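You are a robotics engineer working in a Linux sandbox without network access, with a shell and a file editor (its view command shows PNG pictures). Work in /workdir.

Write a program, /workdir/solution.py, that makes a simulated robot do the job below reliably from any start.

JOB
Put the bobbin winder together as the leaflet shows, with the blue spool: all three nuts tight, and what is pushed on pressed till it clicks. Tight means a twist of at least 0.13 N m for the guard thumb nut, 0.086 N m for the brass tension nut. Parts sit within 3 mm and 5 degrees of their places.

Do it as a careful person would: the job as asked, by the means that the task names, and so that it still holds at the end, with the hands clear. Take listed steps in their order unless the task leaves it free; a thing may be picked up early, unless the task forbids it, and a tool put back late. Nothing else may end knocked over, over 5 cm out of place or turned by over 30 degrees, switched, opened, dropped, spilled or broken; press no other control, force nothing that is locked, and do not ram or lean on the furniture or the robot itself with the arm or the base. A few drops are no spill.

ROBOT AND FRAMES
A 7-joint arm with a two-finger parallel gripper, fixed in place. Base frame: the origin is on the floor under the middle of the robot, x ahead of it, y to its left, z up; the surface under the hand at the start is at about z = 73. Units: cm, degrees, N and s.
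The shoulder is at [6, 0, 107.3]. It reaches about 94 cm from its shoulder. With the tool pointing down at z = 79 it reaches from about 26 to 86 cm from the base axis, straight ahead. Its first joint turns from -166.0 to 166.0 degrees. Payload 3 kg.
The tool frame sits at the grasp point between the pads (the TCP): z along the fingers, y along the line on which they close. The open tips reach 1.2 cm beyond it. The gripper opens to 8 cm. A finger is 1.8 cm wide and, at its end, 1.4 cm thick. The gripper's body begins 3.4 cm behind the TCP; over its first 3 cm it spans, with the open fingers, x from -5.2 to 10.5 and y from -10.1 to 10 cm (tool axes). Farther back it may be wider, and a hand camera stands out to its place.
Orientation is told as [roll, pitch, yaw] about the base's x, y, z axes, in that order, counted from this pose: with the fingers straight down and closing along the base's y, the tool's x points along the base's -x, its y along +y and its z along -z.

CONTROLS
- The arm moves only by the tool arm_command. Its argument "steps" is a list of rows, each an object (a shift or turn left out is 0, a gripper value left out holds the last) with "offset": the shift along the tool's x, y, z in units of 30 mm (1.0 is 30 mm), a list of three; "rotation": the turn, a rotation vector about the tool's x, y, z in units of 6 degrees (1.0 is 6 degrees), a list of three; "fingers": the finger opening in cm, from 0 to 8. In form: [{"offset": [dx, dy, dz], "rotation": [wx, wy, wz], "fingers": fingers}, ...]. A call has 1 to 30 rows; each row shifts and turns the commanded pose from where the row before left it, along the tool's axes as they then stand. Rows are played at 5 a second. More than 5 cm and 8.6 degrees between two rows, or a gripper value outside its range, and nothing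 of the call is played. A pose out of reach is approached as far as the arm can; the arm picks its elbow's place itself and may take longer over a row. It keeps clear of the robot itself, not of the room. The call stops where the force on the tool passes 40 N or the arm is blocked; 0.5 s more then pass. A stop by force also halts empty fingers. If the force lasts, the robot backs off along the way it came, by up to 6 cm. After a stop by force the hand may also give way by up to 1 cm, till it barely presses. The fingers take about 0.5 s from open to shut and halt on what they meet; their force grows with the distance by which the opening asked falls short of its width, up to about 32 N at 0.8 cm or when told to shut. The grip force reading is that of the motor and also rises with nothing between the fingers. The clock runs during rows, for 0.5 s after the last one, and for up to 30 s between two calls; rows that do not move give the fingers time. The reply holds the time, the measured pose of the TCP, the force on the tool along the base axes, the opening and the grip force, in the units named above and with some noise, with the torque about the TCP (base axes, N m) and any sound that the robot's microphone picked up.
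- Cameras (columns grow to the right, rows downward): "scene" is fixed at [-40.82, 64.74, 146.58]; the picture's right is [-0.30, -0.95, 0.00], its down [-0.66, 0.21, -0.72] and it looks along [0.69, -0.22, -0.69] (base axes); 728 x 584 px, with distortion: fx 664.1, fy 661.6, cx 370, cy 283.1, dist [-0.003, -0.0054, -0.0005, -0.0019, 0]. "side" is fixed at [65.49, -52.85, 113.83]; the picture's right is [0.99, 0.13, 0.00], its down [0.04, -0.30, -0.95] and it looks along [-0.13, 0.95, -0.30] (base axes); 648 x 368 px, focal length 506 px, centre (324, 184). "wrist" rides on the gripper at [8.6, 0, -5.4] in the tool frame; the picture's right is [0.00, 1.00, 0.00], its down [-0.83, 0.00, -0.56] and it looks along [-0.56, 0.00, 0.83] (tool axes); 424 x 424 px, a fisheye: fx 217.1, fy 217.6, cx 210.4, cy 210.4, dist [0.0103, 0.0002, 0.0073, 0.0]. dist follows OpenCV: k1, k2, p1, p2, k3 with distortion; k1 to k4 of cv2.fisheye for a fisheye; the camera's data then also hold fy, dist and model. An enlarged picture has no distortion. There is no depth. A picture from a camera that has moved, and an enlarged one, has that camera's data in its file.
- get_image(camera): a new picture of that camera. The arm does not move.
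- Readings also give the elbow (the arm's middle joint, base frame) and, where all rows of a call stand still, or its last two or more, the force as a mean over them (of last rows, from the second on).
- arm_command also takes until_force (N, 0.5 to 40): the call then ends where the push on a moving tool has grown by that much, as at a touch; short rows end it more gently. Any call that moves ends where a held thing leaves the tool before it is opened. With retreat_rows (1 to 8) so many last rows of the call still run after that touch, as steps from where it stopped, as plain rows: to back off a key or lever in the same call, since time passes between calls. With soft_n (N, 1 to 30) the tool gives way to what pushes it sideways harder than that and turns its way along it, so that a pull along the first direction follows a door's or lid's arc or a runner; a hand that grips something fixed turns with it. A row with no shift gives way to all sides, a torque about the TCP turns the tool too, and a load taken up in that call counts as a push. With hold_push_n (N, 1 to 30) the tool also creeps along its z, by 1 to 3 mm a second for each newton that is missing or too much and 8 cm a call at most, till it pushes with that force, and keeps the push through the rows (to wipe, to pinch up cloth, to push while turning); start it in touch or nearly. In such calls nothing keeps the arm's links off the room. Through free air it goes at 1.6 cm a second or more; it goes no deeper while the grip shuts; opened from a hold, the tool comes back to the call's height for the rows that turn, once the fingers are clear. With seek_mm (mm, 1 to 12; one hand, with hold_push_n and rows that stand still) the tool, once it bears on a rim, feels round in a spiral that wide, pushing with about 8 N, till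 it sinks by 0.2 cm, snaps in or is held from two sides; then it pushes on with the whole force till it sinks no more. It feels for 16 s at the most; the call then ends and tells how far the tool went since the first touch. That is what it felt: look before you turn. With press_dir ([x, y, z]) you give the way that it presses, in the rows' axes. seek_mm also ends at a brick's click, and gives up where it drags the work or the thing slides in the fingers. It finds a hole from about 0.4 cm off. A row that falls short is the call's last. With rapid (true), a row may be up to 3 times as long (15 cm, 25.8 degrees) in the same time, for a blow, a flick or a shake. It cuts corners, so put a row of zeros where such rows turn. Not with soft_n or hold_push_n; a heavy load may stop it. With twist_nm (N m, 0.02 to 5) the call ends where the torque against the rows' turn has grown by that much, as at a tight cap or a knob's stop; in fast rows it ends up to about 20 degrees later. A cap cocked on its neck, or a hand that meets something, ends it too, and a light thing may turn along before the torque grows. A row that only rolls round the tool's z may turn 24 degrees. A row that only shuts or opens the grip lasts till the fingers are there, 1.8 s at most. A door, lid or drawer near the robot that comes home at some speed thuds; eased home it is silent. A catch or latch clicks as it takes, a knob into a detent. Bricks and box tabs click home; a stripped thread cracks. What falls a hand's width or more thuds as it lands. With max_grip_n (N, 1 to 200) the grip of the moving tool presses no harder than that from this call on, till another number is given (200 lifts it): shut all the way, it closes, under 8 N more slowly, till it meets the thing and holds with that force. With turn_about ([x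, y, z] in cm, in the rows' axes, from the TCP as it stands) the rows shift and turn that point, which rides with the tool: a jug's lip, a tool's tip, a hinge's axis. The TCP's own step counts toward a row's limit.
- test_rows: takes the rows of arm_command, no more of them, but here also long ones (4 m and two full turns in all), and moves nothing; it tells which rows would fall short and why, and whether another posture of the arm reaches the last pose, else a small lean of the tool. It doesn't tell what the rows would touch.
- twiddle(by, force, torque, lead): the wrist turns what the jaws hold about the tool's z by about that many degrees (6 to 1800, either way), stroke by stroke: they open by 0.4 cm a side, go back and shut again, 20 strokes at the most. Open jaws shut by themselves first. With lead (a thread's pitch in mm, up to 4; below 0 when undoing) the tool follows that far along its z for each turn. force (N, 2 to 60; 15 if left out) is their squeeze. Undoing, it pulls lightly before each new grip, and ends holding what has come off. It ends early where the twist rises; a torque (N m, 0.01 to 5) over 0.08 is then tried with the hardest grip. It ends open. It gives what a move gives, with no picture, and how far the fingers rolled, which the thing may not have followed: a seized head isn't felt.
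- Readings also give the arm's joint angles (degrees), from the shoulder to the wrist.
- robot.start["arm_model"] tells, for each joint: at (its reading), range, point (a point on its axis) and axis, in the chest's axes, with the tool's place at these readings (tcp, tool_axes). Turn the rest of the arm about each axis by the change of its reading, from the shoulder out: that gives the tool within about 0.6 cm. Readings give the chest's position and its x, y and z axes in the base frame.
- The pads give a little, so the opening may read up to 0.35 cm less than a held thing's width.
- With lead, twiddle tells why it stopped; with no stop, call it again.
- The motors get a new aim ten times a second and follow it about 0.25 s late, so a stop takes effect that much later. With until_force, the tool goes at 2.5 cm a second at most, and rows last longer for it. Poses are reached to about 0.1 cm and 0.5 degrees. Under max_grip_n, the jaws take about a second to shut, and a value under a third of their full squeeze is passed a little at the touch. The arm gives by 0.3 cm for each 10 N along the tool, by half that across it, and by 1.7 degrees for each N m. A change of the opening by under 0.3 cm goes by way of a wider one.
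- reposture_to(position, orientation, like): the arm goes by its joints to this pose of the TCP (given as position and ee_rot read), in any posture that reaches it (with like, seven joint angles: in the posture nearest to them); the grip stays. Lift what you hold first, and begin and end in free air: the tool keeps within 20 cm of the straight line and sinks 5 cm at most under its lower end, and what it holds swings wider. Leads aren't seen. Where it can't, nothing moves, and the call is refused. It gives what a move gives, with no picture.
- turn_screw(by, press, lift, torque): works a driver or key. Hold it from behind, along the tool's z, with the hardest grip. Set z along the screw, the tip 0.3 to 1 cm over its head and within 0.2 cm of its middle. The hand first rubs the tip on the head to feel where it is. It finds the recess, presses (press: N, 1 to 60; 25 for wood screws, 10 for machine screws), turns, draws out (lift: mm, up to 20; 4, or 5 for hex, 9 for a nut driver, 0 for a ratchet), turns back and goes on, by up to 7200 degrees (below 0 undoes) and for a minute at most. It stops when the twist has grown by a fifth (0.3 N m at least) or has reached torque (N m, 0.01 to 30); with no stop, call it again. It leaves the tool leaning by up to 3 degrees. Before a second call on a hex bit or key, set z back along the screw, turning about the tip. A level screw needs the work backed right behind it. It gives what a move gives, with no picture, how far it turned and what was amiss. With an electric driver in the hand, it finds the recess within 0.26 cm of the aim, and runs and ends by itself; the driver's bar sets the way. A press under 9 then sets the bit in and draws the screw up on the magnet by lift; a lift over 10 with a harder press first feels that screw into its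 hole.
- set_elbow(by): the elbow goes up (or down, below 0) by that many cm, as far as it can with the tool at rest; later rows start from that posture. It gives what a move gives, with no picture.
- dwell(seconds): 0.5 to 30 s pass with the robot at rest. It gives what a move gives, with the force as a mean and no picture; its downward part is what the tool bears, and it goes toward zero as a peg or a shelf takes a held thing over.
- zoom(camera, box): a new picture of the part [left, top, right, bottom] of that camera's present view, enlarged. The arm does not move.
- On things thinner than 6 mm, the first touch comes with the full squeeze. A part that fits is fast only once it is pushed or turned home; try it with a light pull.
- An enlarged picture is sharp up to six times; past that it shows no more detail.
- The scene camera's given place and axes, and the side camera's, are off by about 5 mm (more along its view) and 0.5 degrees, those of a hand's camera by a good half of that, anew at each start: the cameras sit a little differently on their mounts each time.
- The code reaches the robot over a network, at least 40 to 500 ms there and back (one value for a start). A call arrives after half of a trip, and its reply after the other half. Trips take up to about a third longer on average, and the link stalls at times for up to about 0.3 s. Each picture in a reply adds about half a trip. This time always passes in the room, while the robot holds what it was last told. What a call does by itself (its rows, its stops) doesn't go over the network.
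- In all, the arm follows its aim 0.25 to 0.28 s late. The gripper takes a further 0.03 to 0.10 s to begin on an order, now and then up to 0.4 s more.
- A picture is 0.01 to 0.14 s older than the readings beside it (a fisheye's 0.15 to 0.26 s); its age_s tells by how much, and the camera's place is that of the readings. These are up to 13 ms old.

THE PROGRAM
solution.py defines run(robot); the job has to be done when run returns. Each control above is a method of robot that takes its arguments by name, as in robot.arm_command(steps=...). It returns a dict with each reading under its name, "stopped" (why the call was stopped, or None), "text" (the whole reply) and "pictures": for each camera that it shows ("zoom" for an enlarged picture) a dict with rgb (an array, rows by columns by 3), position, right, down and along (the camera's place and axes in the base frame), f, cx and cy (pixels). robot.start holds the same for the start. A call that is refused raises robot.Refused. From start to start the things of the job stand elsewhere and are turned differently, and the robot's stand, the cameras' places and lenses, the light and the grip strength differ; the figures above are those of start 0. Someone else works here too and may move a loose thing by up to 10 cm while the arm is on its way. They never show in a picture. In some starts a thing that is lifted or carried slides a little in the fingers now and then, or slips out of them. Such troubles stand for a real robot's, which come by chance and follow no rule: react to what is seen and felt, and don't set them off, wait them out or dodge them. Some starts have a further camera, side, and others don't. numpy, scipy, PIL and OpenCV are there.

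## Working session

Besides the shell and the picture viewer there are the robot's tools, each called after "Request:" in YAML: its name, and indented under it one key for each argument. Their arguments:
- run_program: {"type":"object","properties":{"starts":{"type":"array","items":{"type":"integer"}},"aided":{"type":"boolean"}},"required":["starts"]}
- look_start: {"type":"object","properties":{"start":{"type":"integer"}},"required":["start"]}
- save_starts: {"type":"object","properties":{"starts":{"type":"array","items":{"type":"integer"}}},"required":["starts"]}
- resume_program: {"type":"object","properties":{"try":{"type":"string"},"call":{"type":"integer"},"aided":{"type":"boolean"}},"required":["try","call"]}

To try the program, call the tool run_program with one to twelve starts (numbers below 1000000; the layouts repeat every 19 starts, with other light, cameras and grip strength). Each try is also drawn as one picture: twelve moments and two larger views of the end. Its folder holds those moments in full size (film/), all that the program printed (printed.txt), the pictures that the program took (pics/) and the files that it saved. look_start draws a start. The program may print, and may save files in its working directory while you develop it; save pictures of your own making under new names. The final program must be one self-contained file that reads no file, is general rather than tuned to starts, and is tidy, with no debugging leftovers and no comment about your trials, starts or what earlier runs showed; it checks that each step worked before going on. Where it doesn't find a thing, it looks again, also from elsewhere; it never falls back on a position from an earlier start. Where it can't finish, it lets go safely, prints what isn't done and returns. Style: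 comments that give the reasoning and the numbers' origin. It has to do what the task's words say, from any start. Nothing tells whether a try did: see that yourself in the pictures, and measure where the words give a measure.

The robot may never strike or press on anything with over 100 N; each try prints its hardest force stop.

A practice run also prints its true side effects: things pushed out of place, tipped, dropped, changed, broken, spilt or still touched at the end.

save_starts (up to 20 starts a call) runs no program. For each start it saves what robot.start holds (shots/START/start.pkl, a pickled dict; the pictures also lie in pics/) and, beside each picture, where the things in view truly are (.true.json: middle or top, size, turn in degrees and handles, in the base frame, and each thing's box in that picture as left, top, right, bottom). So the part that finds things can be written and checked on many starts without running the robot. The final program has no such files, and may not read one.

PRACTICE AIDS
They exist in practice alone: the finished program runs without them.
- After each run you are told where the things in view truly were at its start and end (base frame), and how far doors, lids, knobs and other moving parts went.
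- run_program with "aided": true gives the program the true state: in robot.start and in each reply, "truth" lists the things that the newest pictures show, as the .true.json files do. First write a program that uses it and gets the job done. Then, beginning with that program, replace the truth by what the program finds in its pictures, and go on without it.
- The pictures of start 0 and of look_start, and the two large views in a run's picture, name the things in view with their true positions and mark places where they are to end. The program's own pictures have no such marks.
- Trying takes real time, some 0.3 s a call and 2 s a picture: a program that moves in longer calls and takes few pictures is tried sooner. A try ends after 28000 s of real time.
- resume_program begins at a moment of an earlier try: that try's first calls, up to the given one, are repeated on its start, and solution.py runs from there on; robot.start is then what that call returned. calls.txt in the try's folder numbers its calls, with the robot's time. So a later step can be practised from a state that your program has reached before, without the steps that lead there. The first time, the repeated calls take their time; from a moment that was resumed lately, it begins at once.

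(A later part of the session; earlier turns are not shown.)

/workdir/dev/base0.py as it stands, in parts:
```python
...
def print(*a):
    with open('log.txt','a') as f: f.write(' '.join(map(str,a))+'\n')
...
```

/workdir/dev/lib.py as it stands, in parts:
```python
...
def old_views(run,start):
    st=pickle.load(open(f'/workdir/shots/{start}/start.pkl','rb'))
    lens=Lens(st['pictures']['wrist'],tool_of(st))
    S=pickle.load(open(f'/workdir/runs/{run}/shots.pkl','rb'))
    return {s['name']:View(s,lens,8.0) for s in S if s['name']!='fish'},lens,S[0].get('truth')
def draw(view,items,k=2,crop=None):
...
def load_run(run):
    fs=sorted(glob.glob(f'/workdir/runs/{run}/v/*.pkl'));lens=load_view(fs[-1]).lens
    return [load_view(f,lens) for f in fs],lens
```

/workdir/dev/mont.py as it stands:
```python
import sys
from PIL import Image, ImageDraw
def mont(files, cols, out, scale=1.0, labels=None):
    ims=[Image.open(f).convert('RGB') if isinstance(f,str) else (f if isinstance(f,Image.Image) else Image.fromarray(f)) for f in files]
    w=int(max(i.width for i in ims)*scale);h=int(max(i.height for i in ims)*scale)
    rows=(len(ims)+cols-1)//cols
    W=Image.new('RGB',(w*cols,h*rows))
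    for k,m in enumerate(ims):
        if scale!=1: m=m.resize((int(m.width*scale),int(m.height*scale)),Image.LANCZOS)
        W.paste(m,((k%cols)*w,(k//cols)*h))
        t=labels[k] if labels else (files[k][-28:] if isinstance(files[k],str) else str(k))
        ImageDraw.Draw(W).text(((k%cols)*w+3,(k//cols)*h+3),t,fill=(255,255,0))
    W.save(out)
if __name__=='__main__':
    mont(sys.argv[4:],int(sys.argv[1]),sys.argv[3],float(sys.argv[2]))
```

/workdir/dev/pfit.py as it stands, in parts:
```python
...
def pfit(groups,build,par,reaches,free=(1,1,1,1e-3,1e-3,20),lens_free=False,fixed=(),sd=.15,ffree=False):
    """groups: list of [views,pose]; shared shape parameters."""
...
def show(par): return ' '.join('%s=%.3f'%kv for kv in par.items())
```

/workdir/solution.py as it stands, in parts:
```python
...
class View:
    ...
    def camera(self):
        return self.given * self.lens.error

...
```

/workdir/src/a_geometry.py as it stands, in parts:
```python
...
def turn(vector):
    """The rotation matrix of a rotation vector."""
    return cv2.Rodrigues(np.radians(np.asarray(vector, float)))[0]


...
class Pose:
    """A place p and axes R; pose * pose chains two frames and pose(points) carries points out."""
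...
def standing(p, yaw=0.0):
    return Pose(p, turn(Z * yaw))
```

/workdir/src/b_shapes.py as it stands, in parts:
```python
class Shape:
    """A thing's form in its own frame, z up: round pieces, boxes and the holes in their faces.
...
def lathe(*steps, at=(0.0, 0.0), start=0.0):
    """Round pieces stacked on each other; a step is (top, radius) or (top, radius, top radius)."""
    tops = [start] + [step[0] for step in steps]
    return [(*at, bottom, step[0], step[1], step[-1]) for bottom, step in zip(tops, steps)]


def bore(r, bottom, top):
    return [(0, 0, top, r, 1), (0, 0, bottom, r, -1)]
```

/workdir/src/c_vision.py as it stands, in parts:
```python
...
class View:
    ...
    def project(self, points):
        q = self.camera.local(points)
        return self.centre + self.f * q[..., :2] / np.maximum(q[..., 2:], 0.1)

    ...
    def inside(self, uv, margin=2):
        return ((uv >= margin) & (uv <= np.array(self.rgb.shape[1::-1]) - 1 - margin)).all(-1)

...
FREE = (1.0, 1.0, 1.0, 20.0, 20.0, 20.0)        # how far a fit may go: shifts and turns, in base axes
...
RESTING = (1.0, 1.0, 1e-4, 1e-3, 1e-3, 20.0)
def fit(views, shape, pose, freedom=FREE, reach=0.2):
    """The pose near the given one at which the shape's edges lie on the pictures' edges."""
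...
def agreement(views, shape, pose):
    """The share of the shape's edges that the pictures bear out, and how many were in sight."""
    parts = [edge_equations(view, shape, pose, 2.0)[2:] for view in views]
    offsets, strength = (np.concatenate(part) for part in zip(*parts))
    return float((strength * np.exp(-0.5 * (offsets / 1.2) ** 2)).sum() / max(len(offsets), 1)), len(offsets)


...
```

View /tmp/a.png

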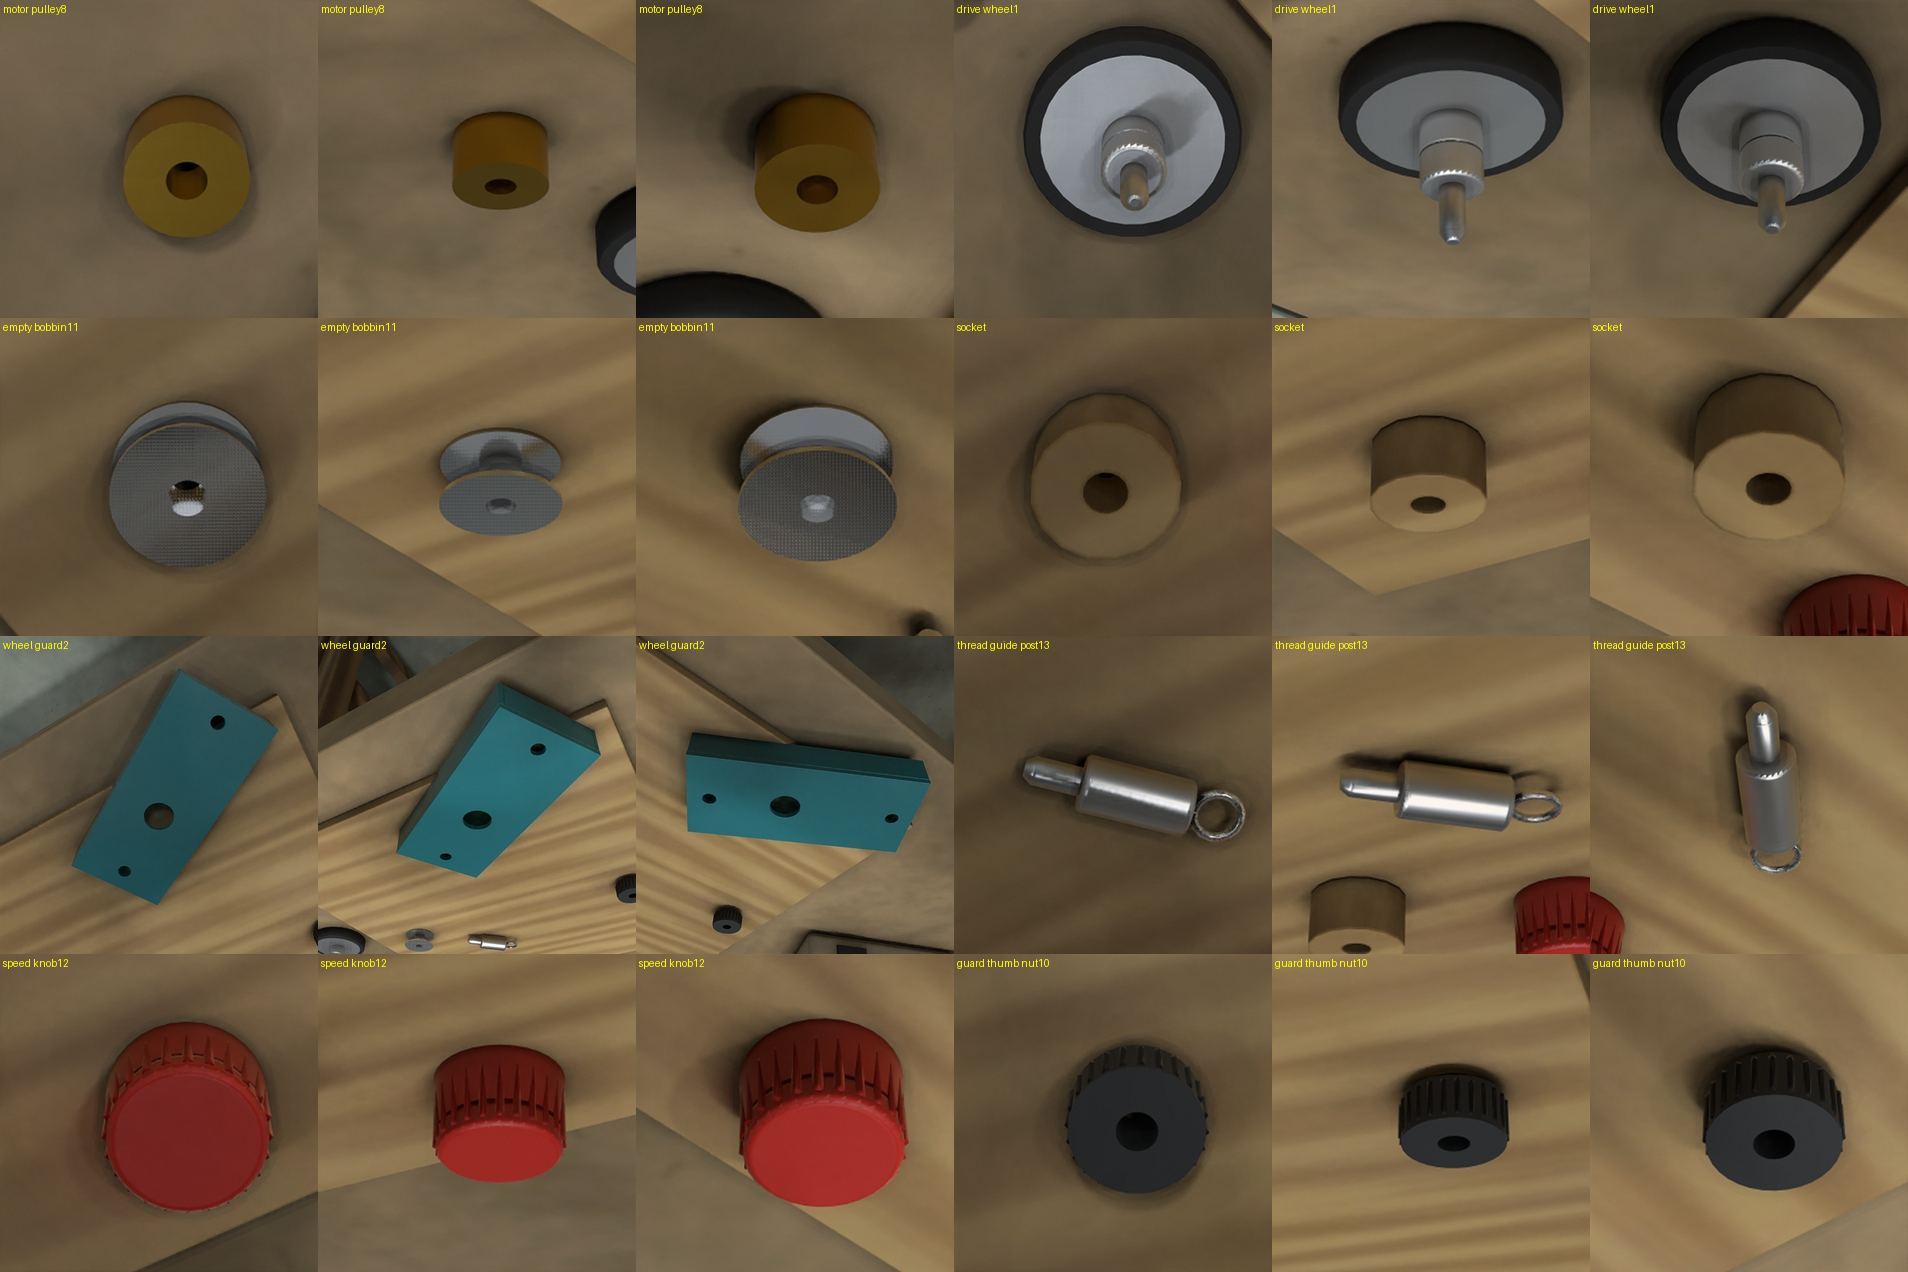

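View /tmp/b.png

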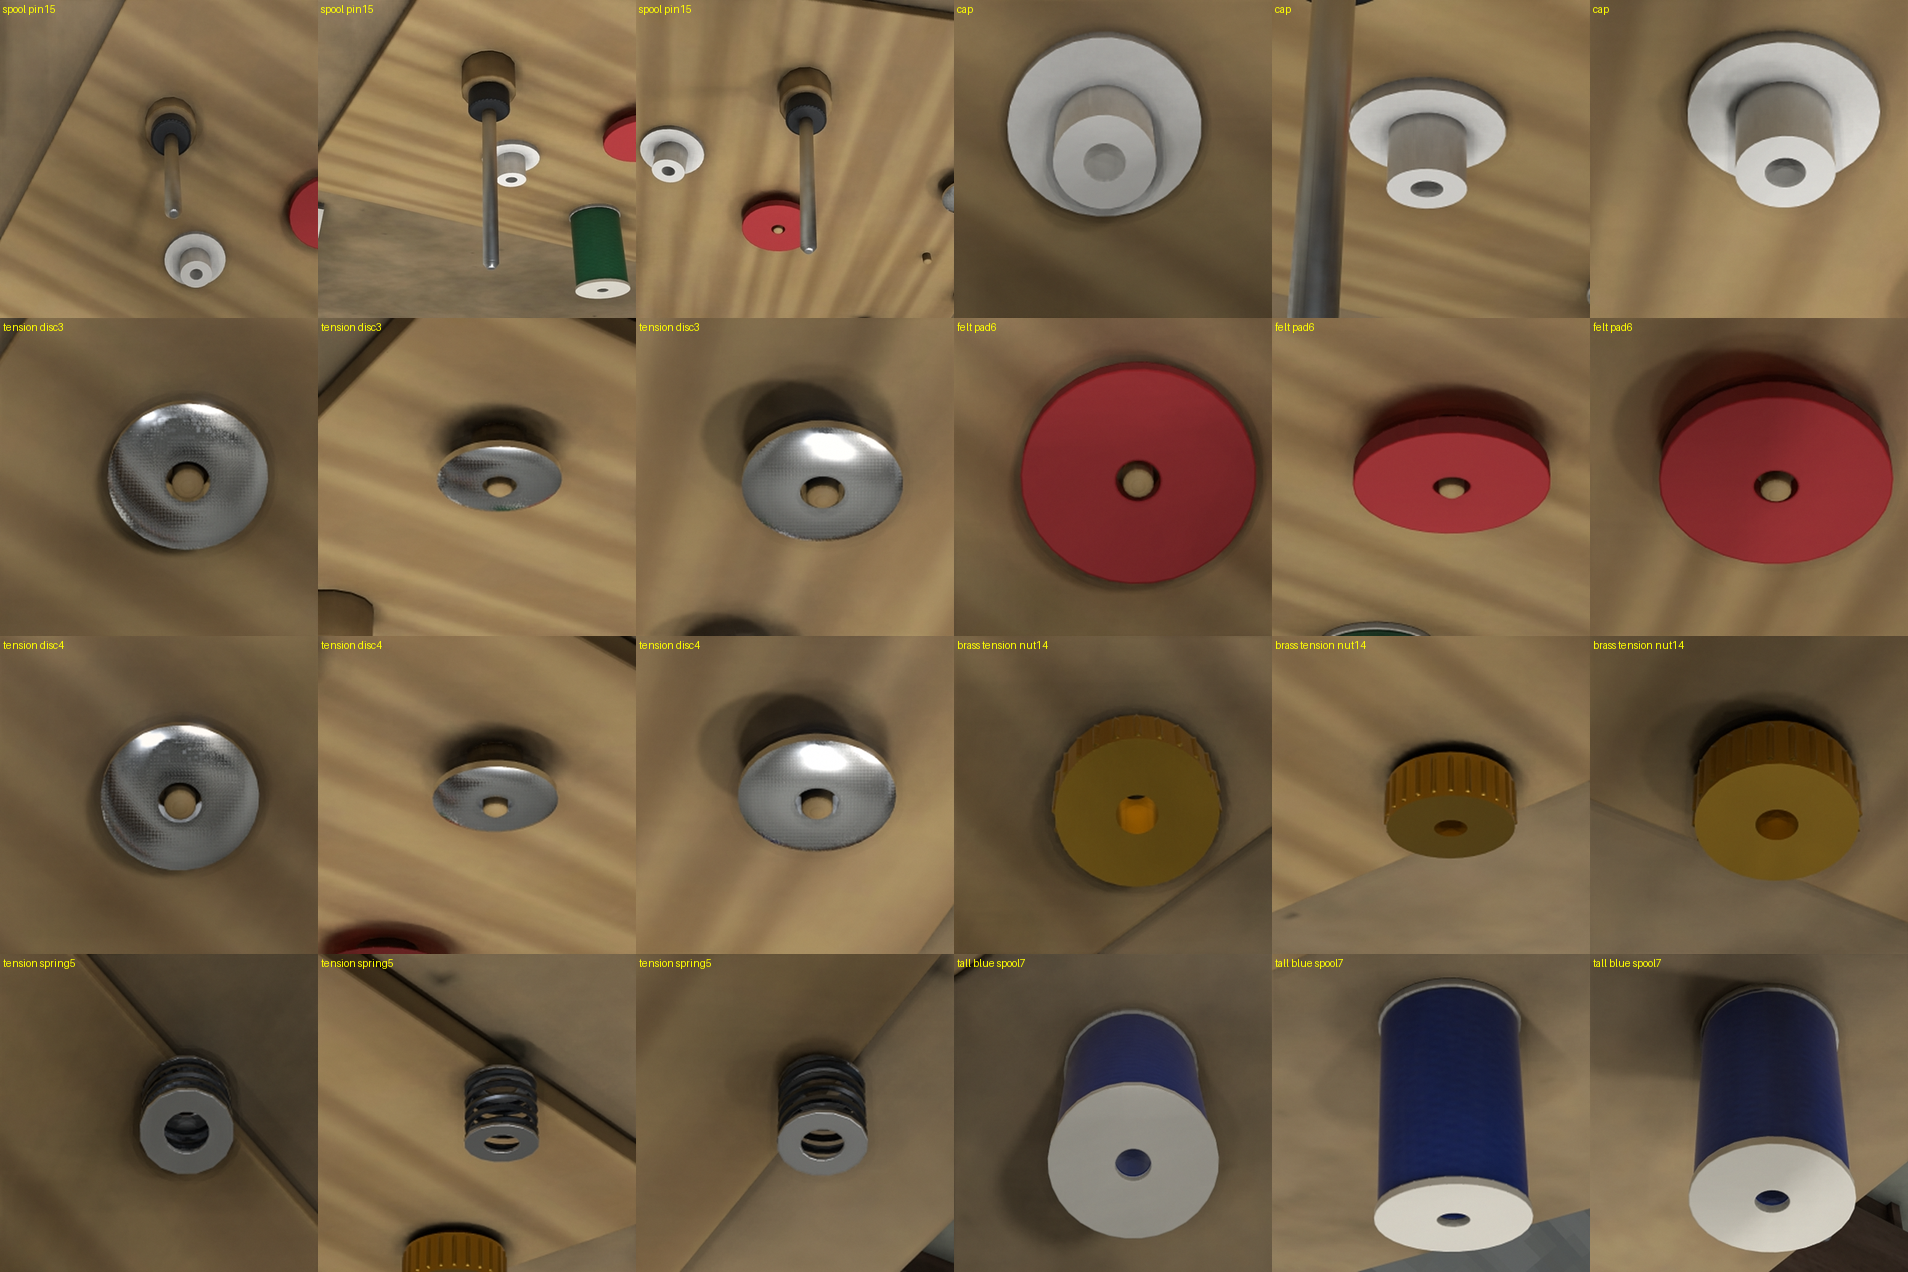

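View /tmp/c.png

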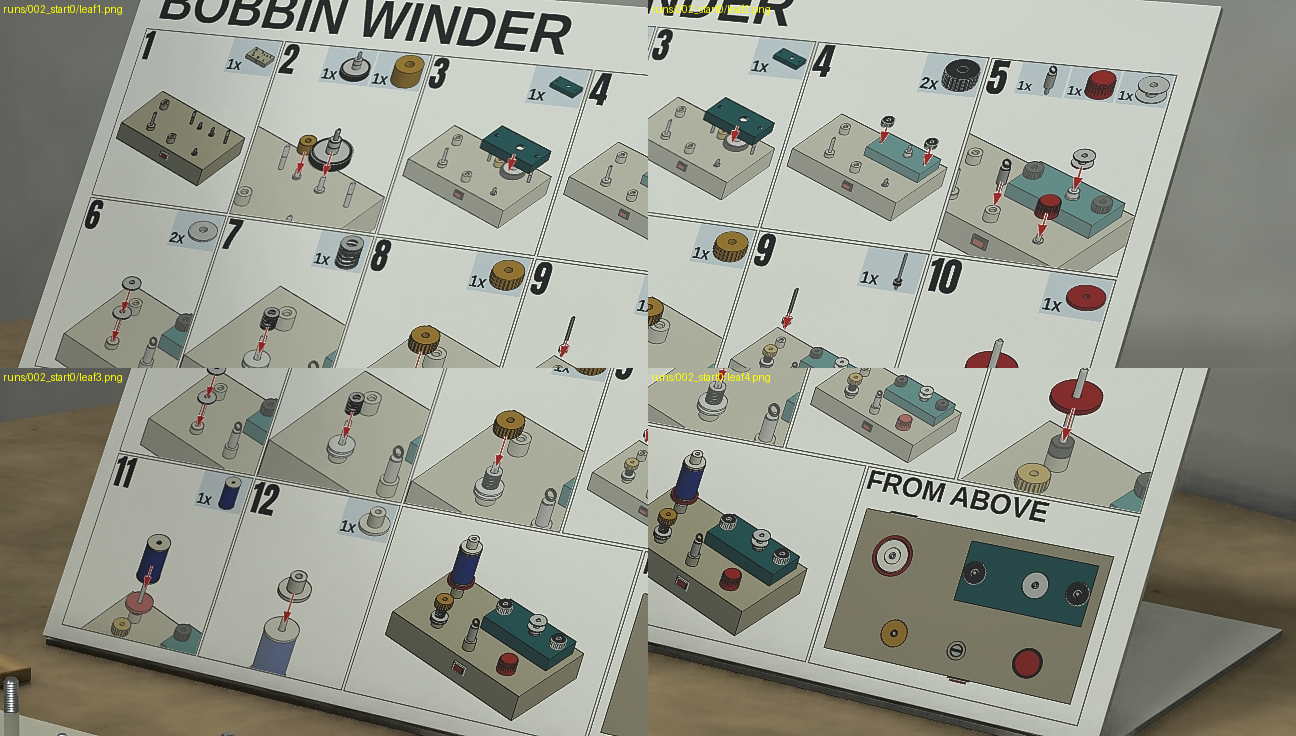

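```bash
cd /workdir && cat > dev/parts_fit.py <<'E'
exec(open('/workdir/dev/pfit.py').read())
L=pickle.load(open('/tmp/lens.pkl','rb'))
RUN=[]
for run,l in zip(('008_start12','008_start31'),L):
    V,lens=load_run(run);lens.error=Pose(*l);RUN.append(V)
def ring(z,r,n=24):
    a=np.linspace(0,2*np.pi,n,endpoint=False)
    return (np.stack([r*np.cos(a),0*a,z+r*np.sin(a)],1),np.stack([-np.sin(a),0*a,np.cos(a)],1))
M={
'motor pulley8':(dict(h=1.2,r=1.,o=.32),lambda p:Shape(lathe((p['h'],p['r'])),holes=bore(p['o'],0,p['h']),spacing=.1),73.0),
'drive wheel1':(dict(h=1.,r=2.5,g=2.13,hh=2.55,rh=.65,t=3.9,rs=.3,tt=.13),lambda p:Shape(lathe((p['h'],p['r']),(p['hh'],p['rh']),(p['t']-.25,p['rs']),(p['t'],p['rs'],p['tt'])),holes=[(0,0,p['h'],p['g'],1)],spacing=.1),73.0),
'empty bobbin11':(dict(h=1.1,r=1.25,f=.1,c=.5,o=.3),lambda p:Shape(lathe((p['f'],p['r']),(p['h']-p['f'],p['c']),(p['h'],p['r'])),holes=bore(p['o'],0,p['h']),spacing=.1),73.8),
'socket':(dict(h=1.4,r=1.2,o=.36),lambda p:Shape(lathe((p['h'],p['r'])),holes=bore(p['o'],0,p['h']),spacing=.1),73.8),
'speed knob12':(dict(h=1.8,r=1.35,r2=1.3),lambda p:Shape(lathe((p['h'],p['r'],p['r2'])),spacing=.1),73.8),
'guard thumb nut10':(dict(h=1.3,r=1.1,c=.25,o=.33),lambda p:Shape(lathe((p['c'],.7),(p['h'],p['r'])),holes=bore(p['o'],0,p['h']),spacing=.1),73.8),
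'brass tension nut14':(dict(h=1.3,r=1.3,c=.25,o=.33),lambda p:Shape(lathe((p['c'],.7),(p['h'],p['r'])),holes=bore(p['o'],0,p['h']),spacing=.1),73.8),
'spool pin15':(dict(s=1.2,rs=1.2,c=2.2,r=.9,t=9.2,rr=.3,tt=.13),lambda p:Shape(lathe((p['s'],p['rs']),(p['c'],p['r']),(p['t']-.25,p['rr']),(p['t'],p['rr'],p['tt'])),spacing=.1),74.0),
'cap':(dict(f=.25,r=2.0,h=1.8,c=1.,o=.4),lambda p:Shape(lathe((p['f'],p['r']),(p['h'],p['c'])),holes=bore(p['o'],0,p['h']),spacing=.1),73.8),
'tension disc3':(dict(a=.1,b=.3,h=.4,r=1.3,o=.36),lambda p:Shape(lathe((p['b'],p['r']),(p['h'],p['o']+.001),start=p['a']),spacing=.1),74.6),
'felt pad6':(dict(h=.4,r=2.,o=.36),lambda p:Shape(lathe((p['h'],p['r'])),holes=bore(p['o'],0,p['h']),spacing=.1),74.6),
'tension spring5':(dict(h=1.4,r=.75,o=.36),lambda p:Shape(lathe((p['h'],p['r'])),holes=bore(p['o'],0,p['h']),spacing=.1),73.8),
'tall blue spool7':(dict(h=5.2,r=1.7,f=.15,c=1.6,o=.36),lambda p:Shape(lathe((p['f'],p['r']),(p['h']-p['f'],p['c']),(p['h'],p['r'])),holes=bore(p['o'],0,p['h']),spacing=.1),73.0),
'wheel guard2':(dict(h=1.9,a=6.3,b=2.9,x0=-5.1,x1=5.1,x2=.97,o=.36,O=.75),lambda p:Shape(boxes=[(0,0,0,p['h'],p['a'],p['b'])],holes=[(p['x0'],0,p['h'],p['o'],1),(p['x1'],0,p['h'],p['o'],1),(p['x2'],0,p['h'],p['O'],1)],spacing=.1),73.8),
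'thread guide post13':(dict(p=1.2,rp=.3,b=3.6,r=.6,e=4.15,o=.55,i=.38),lambda p:Shape(lathe((.25,.12,p['rp']),(p['p'],p['rp']),(p['b'],p['r'])),wires=[ring(p['e'],p['o']),ring(p['e'],p['i'])],spacing=.1),73.8),
}
ims=[]
for name in sys.argv[1:] or M:
    par,build,z=M[name];groups=[]
    for V in RUN:
        vs=[v for v in V if v.tag==name];c=vs[0].d['point']
        sh=build(par)
        if 'post' in name:
            P=[Pose(c,turn(Z*y)@turn(X*90))*Pose(-Z*2.35) for y in range(0,360,10)]
        else: P=[standing([c[0]+dx,c[1]+dy,z],y) for y in (range(0,360,10) if 'guard2' in name else [0]) for dx in ((-.6,0,.6) if name in('cap','socket') else (0,)) for dy in ((-.6,0,.6) if name in('cap','socket') else (0,))]
        P=[fit(vs,sh,p,FREE if 'post' in name else RESTING,.3) for p in P]
        groups.append([vs,max(P,key=lambda p:agreement(vs,sh,p)[0])])
    par=pfit(groups,build,par,[.25,.2,.15,.12,.1,.08,.06,.04,.03,.03],free=FREE if 'post' in name else RESTING)
    print(name,show(par),[(g[1].p,round(g[1].tilt,1),round(agreement(g[0],build(par),g[1])[0],2)) for g in groups])
    vs,pose=groups[0];sh=build(par)
    ims+=[draw(v,[(sh,pose)],k=2,crop=(pose(sh.middle),sh.size*1.1,420)) for v in vs[:2]]
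mont(ims,6,'/tmp/a.png',.75)
E
python3 dev/parts_fit.py
```

```text
motor pulley8 h=1.246 r=0.994 o=0.327 [(array([66.928, -1.391, 73.   ]), 0.0, 0.63), (array([66.93 , -1.362, 73.   ]), 0.0, 0.79)]
drive wheel1 h=1.037 r=2.430 g=2.093 hh=2.631 rh=0.693 t=3.946 rs=0.286 tt=0.136 [(array([70.949,  3.303, 73.   ]), 0.0, 0.65), (array([70.962,  3.337, 73.   ]), 0.0, 0.77)]
empty bobbin11 h=1.174 r=1.263 f=0.150 c=0.464 o=0.315 [(array([66.503, 10.541, 73.8  ]), 0.0, 0.65), (array([66.521, 10.541, 73.8  ]), 0.0, 0.65)]
socket h=1.436 r=1.182 o=0.354 [(array([71.615, 16.481, 73.8  ]), 0.0, 0.64), (array([71.638, 16.502, 73.8  ]), 0.0, 0.7)]
speed knob12 h=1.780 r=1.377 r2=1.300 [(array([70.402, 21.633, 73.8  ]), 0.0, 0.6), (array([70.425, 21.66 , 73.8  ]), 0.0, 0.58)]
guard thumb nut10 h=1.346 r=1.096 c=0.082 o=0.337 [(array([53.298, 24.475, 73.8  ]), 0.0, 0.68), (array([53.327, 24.469, 73.8  ]), 0.0, 0.74)]
brass tension nut14 h=1.346 r=1.298 c=0.346 o=0.335 [(array([ 0.613, 62.62 , 73.8  ]), 0.0, 0.7), (array([ 0.632, 62.585, 73.8  ]), 0.0, 0.71)]
spool pin15 s=1.271 rs=1.199 c=2.215 r=0.887 t=9.267 rr=0.294 tt=0.161 [(array([20.333, 53.589, 74.   ]), 0.0, 0.76), (array([20.359, 53.606, 74.   ]), 0.0, 0.83)]
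cap f=0.244 r=1.948 h=1.681 c=0.870 o=0.257 [(array([21.228, 61.85 , 73.8  ]), 0.0, 0.21), (array([21.223, 61.836, 73.8  ]), 0.0, 0.23)]
tension disc3 a=0.317 b=0.324 h=0.440 r=1.298 o=0.357 [(array([14.333, 46.187, 74.6  ]), 0.0, 0.63), (array([14.357, 46.184, 74.6  ]), 0.0, 0.8)]
felt pad6 h=0.459 r=1.989 o=0.381 [(array([13.98 , 59.977, 74.6  ]), 0.0, 0.6), (array([14.029, 59.948, 74.6  ]), 0.0, 0.75)]
tension spring5 h=1.449 r=0.740 o=0.347 [(array([ 0.247, 54.889, 73.8  ]), 0.0, 0.65), (array([ 0.305, 54.86 , 73.8  ]), 0.0, 0.78)]
tall blue spool7 h=5.231 r=1.691 f=0.220 c=1.623 o=0.356 [(array([-7.347, 64.22 , 73.   ]), 0.0, 0.53), (array([-7.27 , 64.184, 73.   ]), 0.0, 0.82)]
wheel guard2 h=1.932 a=6.288 b=2.890 x0=-5.101 x1=5.096 x2=0.963 o=0.366 O=0.831 [(array([46.3  , 11.099, 73.8  ]), 0.0, 0.9), (array([46.327, 11.105, 73.8  ]), 0.0, 0.9)]
thread guide post13 p=1.245 rp=0.299 b=3.486 r=0.596 e=4.172 o=0.525 i=0.463 [(array([65.183, 14.744, 74.465]), 89.8, 0.7), (array([65.23 , 14.774, 74.445]), 89.9, 0.71)]
```

View /tmp/a.png

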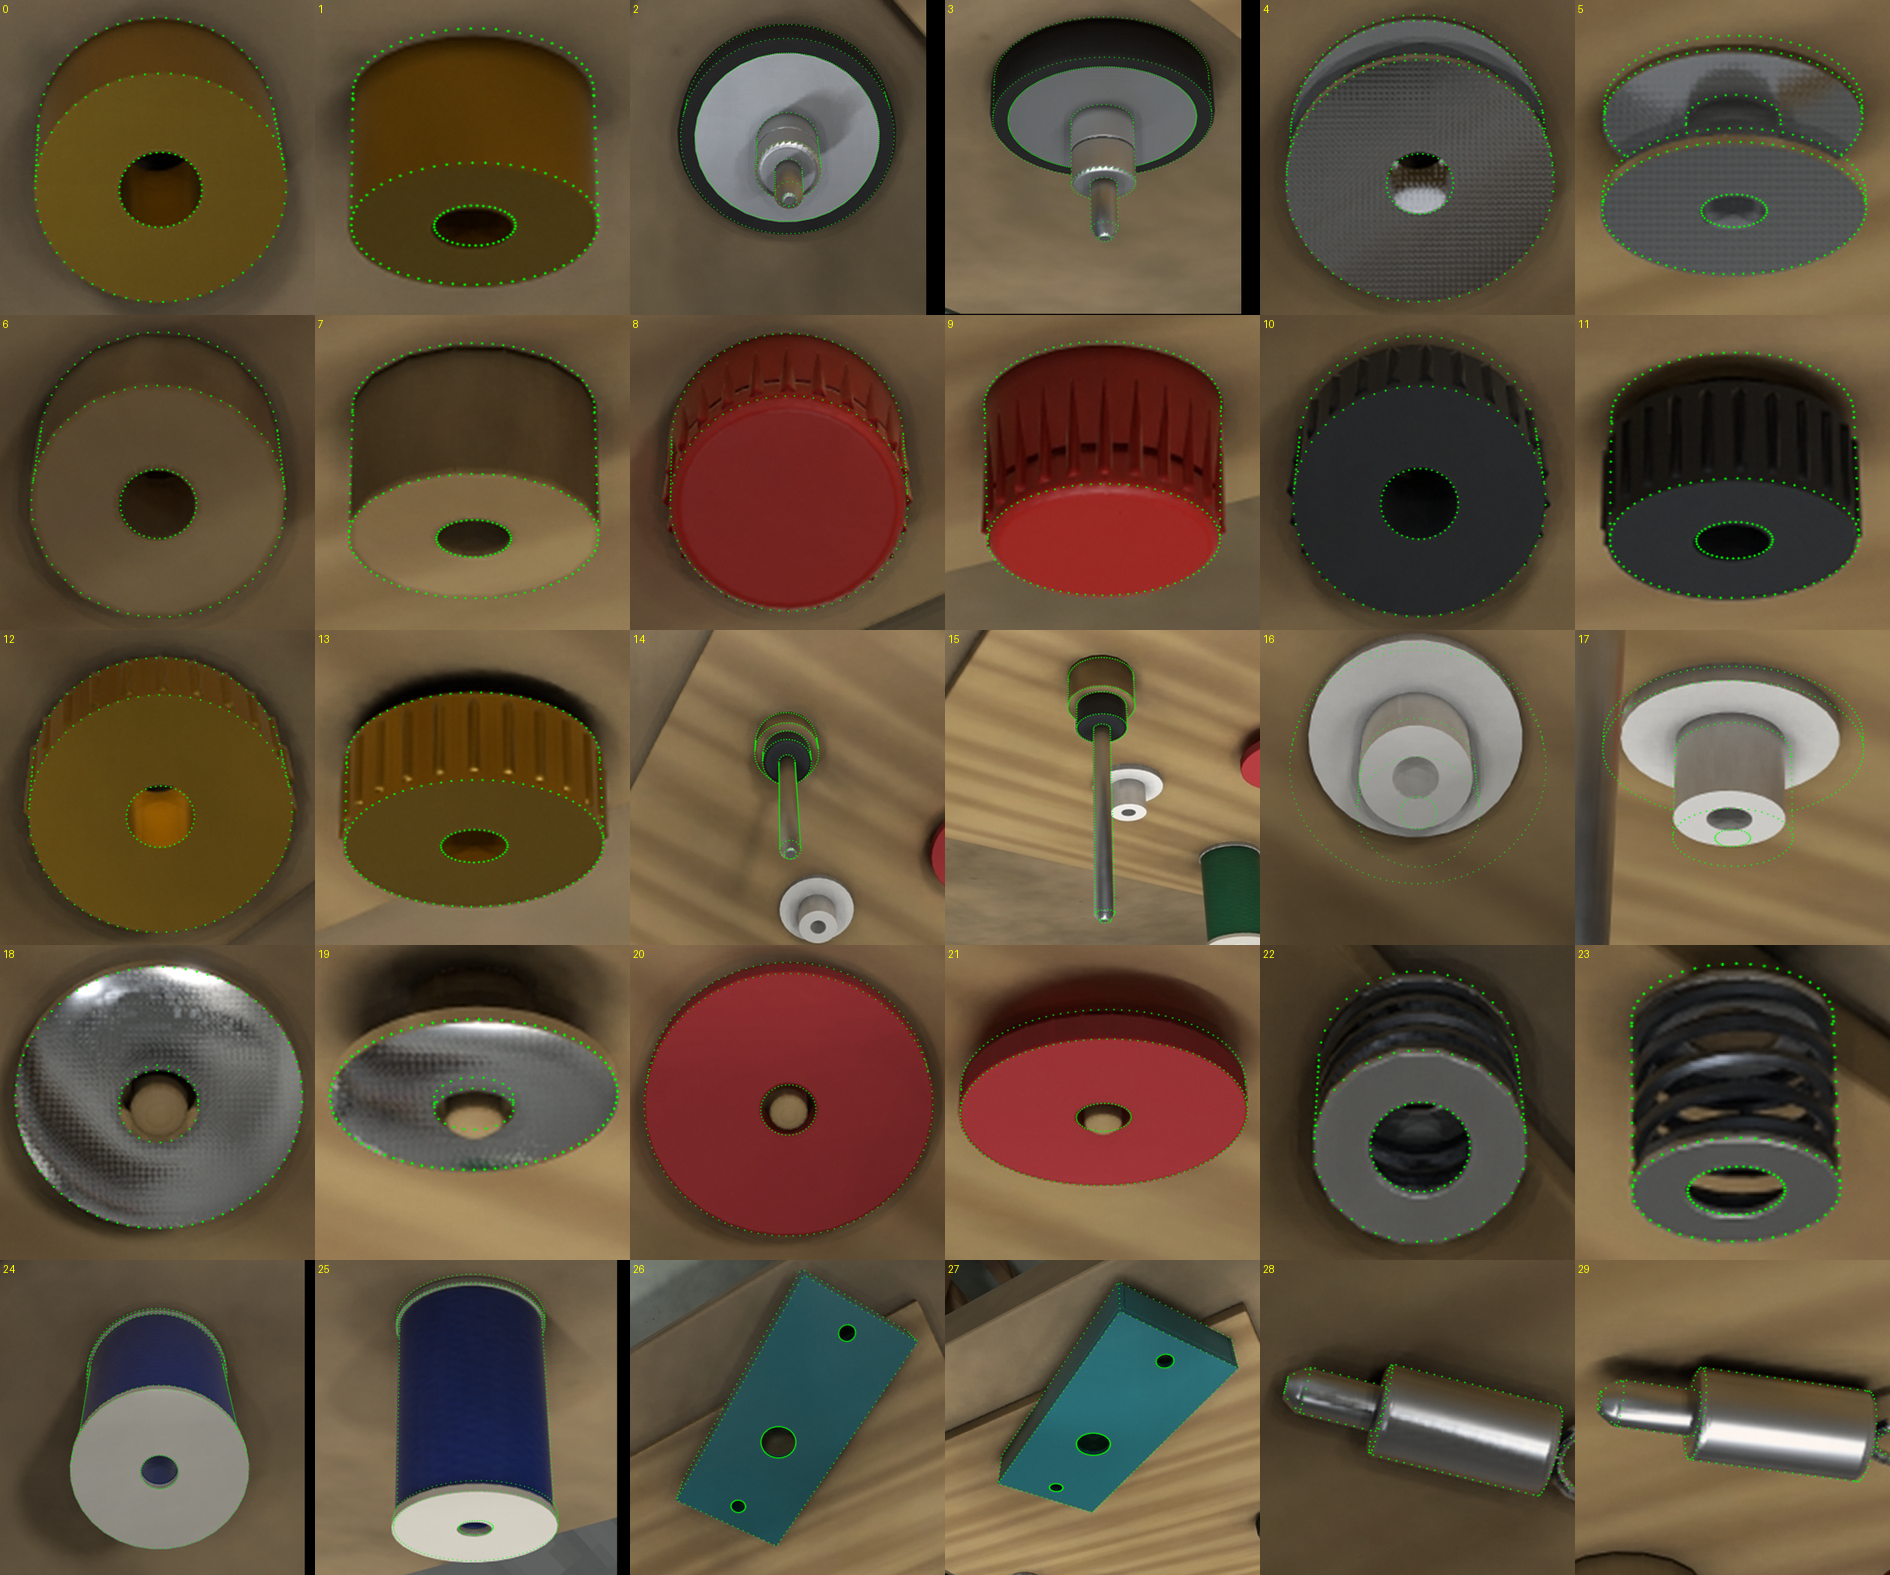

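```bash
cd /workdir && sed -i "s/'cap':(dict(f=.25,r=2.0,h=1.8,c=1.,o=.4)/'cap':(dict(f=.25,r=1.6,h=1.6,c=.78,o=.32)/" dev/parts_fit.py && python3 dev/parts_fit.py cap && python3 - <<'E'
exec(open('/workdir/dev/lib.py').read())
V,l,T=old_views('007_start2',2)
print([(k,round(v.f),v.camera.p) for k,v in V.items()])
ks=[k for k in V if 'body' not in k]
mont([V[k].rgb for k in ks],6,'/tmp/b.png',.75,ks)
E
cat runs/007_start2/solution.py | tail -40
```

```text
cap f=0.341 r=1.592 h=1.635 c=0.799 o=0.327 [(array([21.14 , 61.333, 73.8  ]), 0.0, 0.6), (array([21.161, 61.323, 73.8  ]), 0.0, 0.78)]
[('near0', 467, array([ 56.63,  -6.55, 113.49])), ('far0', 494, array([ 56.63,  -6.55, 113.49])), ('near1', 467, array([ 56.16,   9.44, 113.52])), ('far1', 491, array([ 56.16,   9.44, 113.52])), ('near2', 467, array([ 50.78,  24.49, 113.51])), ('far2', 494, array([ 50.78,  24.49, 113.51])), ('near3', 467, array([ 41.07,  37.02, 113.55])), ('far3', 491, array([ 41.07,  37.02, 113.55])), ('near4', 467, array([ 28.09,  46.13, 113.52])), ('far4', 494, array([ 28.09,  46.13, 113.52])), ('near5', 467, array([ 12.77,  50.58, 113.54])), ('far5', 494, array([ 12.76,  50.58, 113.54])), ('near6', 472, array([ -3.36,  50.1 , 113.59])), ('far6', 494, array([ -3.36,  50.1 , 113.59])), ('body0', 470, array([ 29.7 ,  25.  , 107.34])), ('bodyR0', 852, array([ 29.7 ,  25.  , 107.34])), ('bodyL0', 1076, array([ 29.7 ,  25.  , 107.34])), ('body1', 400, array([ 40.18,  22.1 , 101.72])), ('bodyR1', 763, array([ 40.18,  22.1 , 101.72])), ('bodyL1', 886, array([ 40.18,  22.1 , 101.72])), ('body2', 427, array([51.76, 29.28, 99.38])), ('bodyR2', 891, array([51.76, 29.28, 99.37])), ('bodyL2', 802, array([51.76, 29.28, 99.37])), ('body3', 367, array([ 31.08,  39.67, 101.19])), ('bodyR3', 794, array([ 31.08,  39.67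, 101.19])), ('bodyL3', 749, array([ 31.08,  39.67, 101.19])), ('body4', 392, array([35.71, 45.94, 98.89])), ('bodyR4', 853, array([35.72, 45.94, 98.89])), ('bodyL4', 731, array([35.72, 45.94, 98.89])), ('body5', 378, array([20.92, 38.55, 95.9 ])), ('bodyR5', 768, array([20.92, 38.55, 95.9 ])), ('bodyL5', 780, array([20.92, 38.55, 95.9 ])), ('body6', 375, array([21.05, 38.45, 95.91])), ('bodyR6', 768, array([21.04, 38.45, 95.91])), ('bodyL6', 770, array([21.04, 38.45, 95.91])), ('body7', 146, array([24.08, 37.01, 88.32])), ('bodyR7', 443, array([24.08, 37.01, 88.32])), ('bodyL7', 441, array([24.08, 37.01, 88.32]))]
        p,R=pose(s.r);A=R@s.cR
        return dict(s.w,position=p+R@s.cp,right=A[:,0],down=A[:,1],along=A[:,2])
    def look(s,P,rad,name):
        c=s.cam();P=np.array(P,float)
        v=P-c['position'];z=v@c['along'];h=rad/z
        q=np.array([v@c['right'],v@c['down']])/z+h*np.array([[-1,0],[0,-1],[1,0],[0,1]])
        u=fish(c,c['position']+c['along']+q[:,:1]*c['right']+q[:,1:]*c['down'])
        box=[int(np.clip(round(v),0,424)) for v in (u[0,0],u[1,1],u[2,0],u[3,1])]
        p=s.robot.zoom(camera='wrist',box=box)['pictures']['zoom']
        Image.fromarray(p['rgb']).save(name+'.png')
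        s.shots.append(dict(p,name=name,box=box,tcp=s.r['position'],rot=s.r['ee_rot'],gap=s.r['finger_gap']))
        return p
    def save(s): pickle.dump(s.shots,open('shots.pkl','wb'))
def tilted(yaw,lean): return down(yaw)@Rot.from_euler('y',-lean,degrees=True).as_matrix()
def view_pose(d,P,yaw,lean,dist,off=0,side=0):
    R=tilted(yaw,lean)
    ray=R@d.cR@Rot.from_euler('xy',[off,side],degrees=True).apply([0,0,1.])
    return np.array(P)-ray*dist-R@d.cp,R
def run(robot):
    d=Dev(robot);T=robot.start['truth']
    b=np.array(T[0]['centre']);az0=np.degrees(np.arctan2(b[1],b[0]-6))
    u=lambda a:np.array([np.cos(np.radians(a)),np.sin(np.radians(a)),0]);O=np.array([6,0,0.])
    def shot(P,rad,name):
        p=d.look(P,rad,name);d.shots[-1]['truth']=T
    d.go(d.pc*[1,1,0]+[0,0,106],d.Rc)
    for i,az in enumerate(az0+np.arange(-54,55,18)):
        d.go(O+u(az)*58+[0,0,106],tilted(az,-15))
        d.r=robot.dwell(seconds=.5)
        shot(O+u(az)*49+[0,0,73],15,'near%d'%i)
        shot(O+u(az)*74+[0,0,73],18,'far%d'%i)
        if i==3:
            p=robot.get_image(camera='wrist')['pictures']['wrist'];d.shots.append(dict(p,name='fish',tcp=d.r['position'],rot=d.r['ee_rot']))
    for i,(dy,lean,dist,off) in enumerate([(0,0,32,15),(60,0,27,10),(120,0,27,0),(-60,0,27,10),(-90,0,27,0),(0,25,32,0),(0,-25,30,10),(0,0,22,30)]):
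        p,R=view_pose(d,b,az0+dy,lean,dist,off)
        r=d.go(p,R);d.r=robot.dwell(seconds=.5);print(np.round(p,1),d.r['position'],d.r['ee_rot'])
        shot(b,12.5,'body%d'%i)
        a=T[0]['yaw']
        shot(b+u(a)*5,6.5,'bodyR%d'%i)
        shot(b-u(a)*5,6.5,'bodyL%d'%i)
    d.save()
```

View /tmp/b.png

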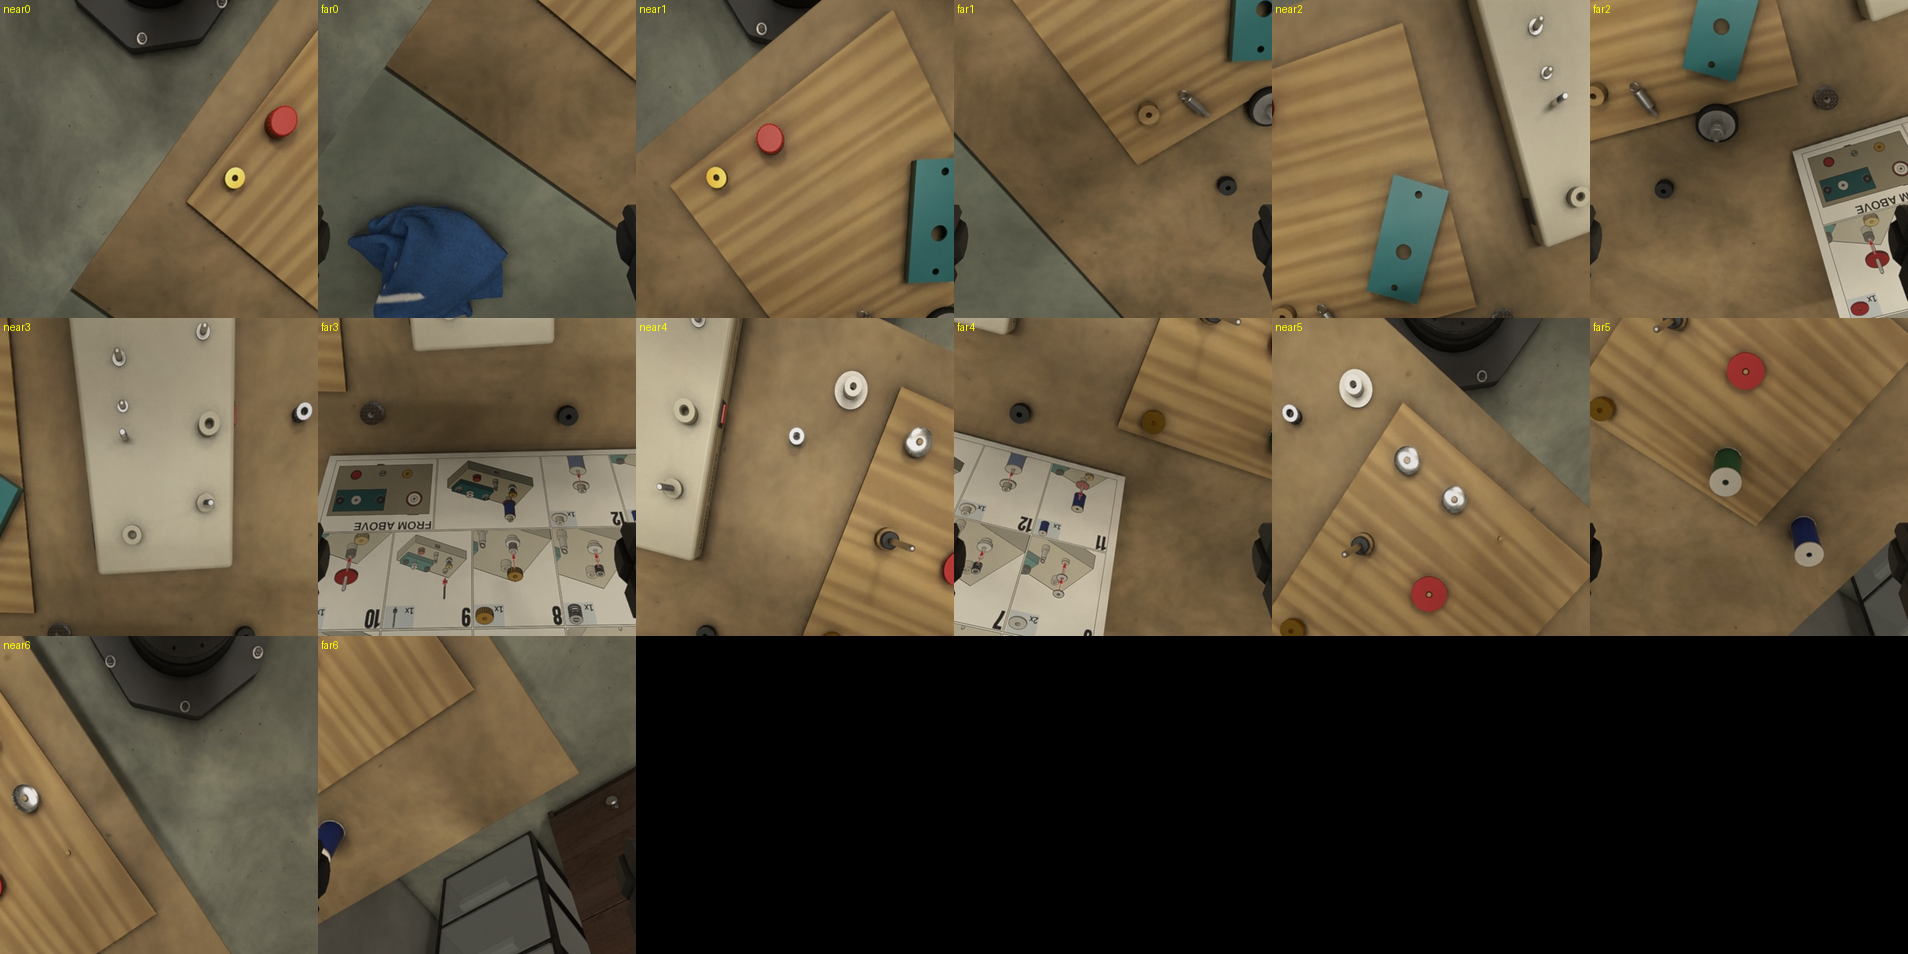

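```bash
cd /workdir && cat > /tmp/m.py <<'E'
exec(open('/workdir/dev/lib.py').read())
ims=[]
for s in (2,16,0):
    V,l,T=old_views('007_start%d'%s,s)
    vs=[v for k,v in V.items() if 'body' not in k]
    g=np.stack(np.meshgrid(np.arange(-20,100,.2),np.arange(100,-20,-.2)),-1);P=np.dstack([g,np.full(g.shape[:2],73.8)])
    im=np.zeros(P.shape,np.uint8);best=np.full(P.shape[:2],1e9)
    for v in vs:
        uv=v.project(P).astype(np.float32);d=np.abs(uv-212).max(-1);m=v.inside(uv)&(d<best)
        im[m]=cv2.remap(v.rgb,uv,None,cv2.INTER_LINEAR)[m];best[m]=d[m]
    for k in range(0,600,50): im[k,::5]=255;im[::5,k]=255
    ims.append(im)
mont(ims,3,'/tmp/a.png')
E
python3 /tmp/m.py
```

```text
(no output)
```

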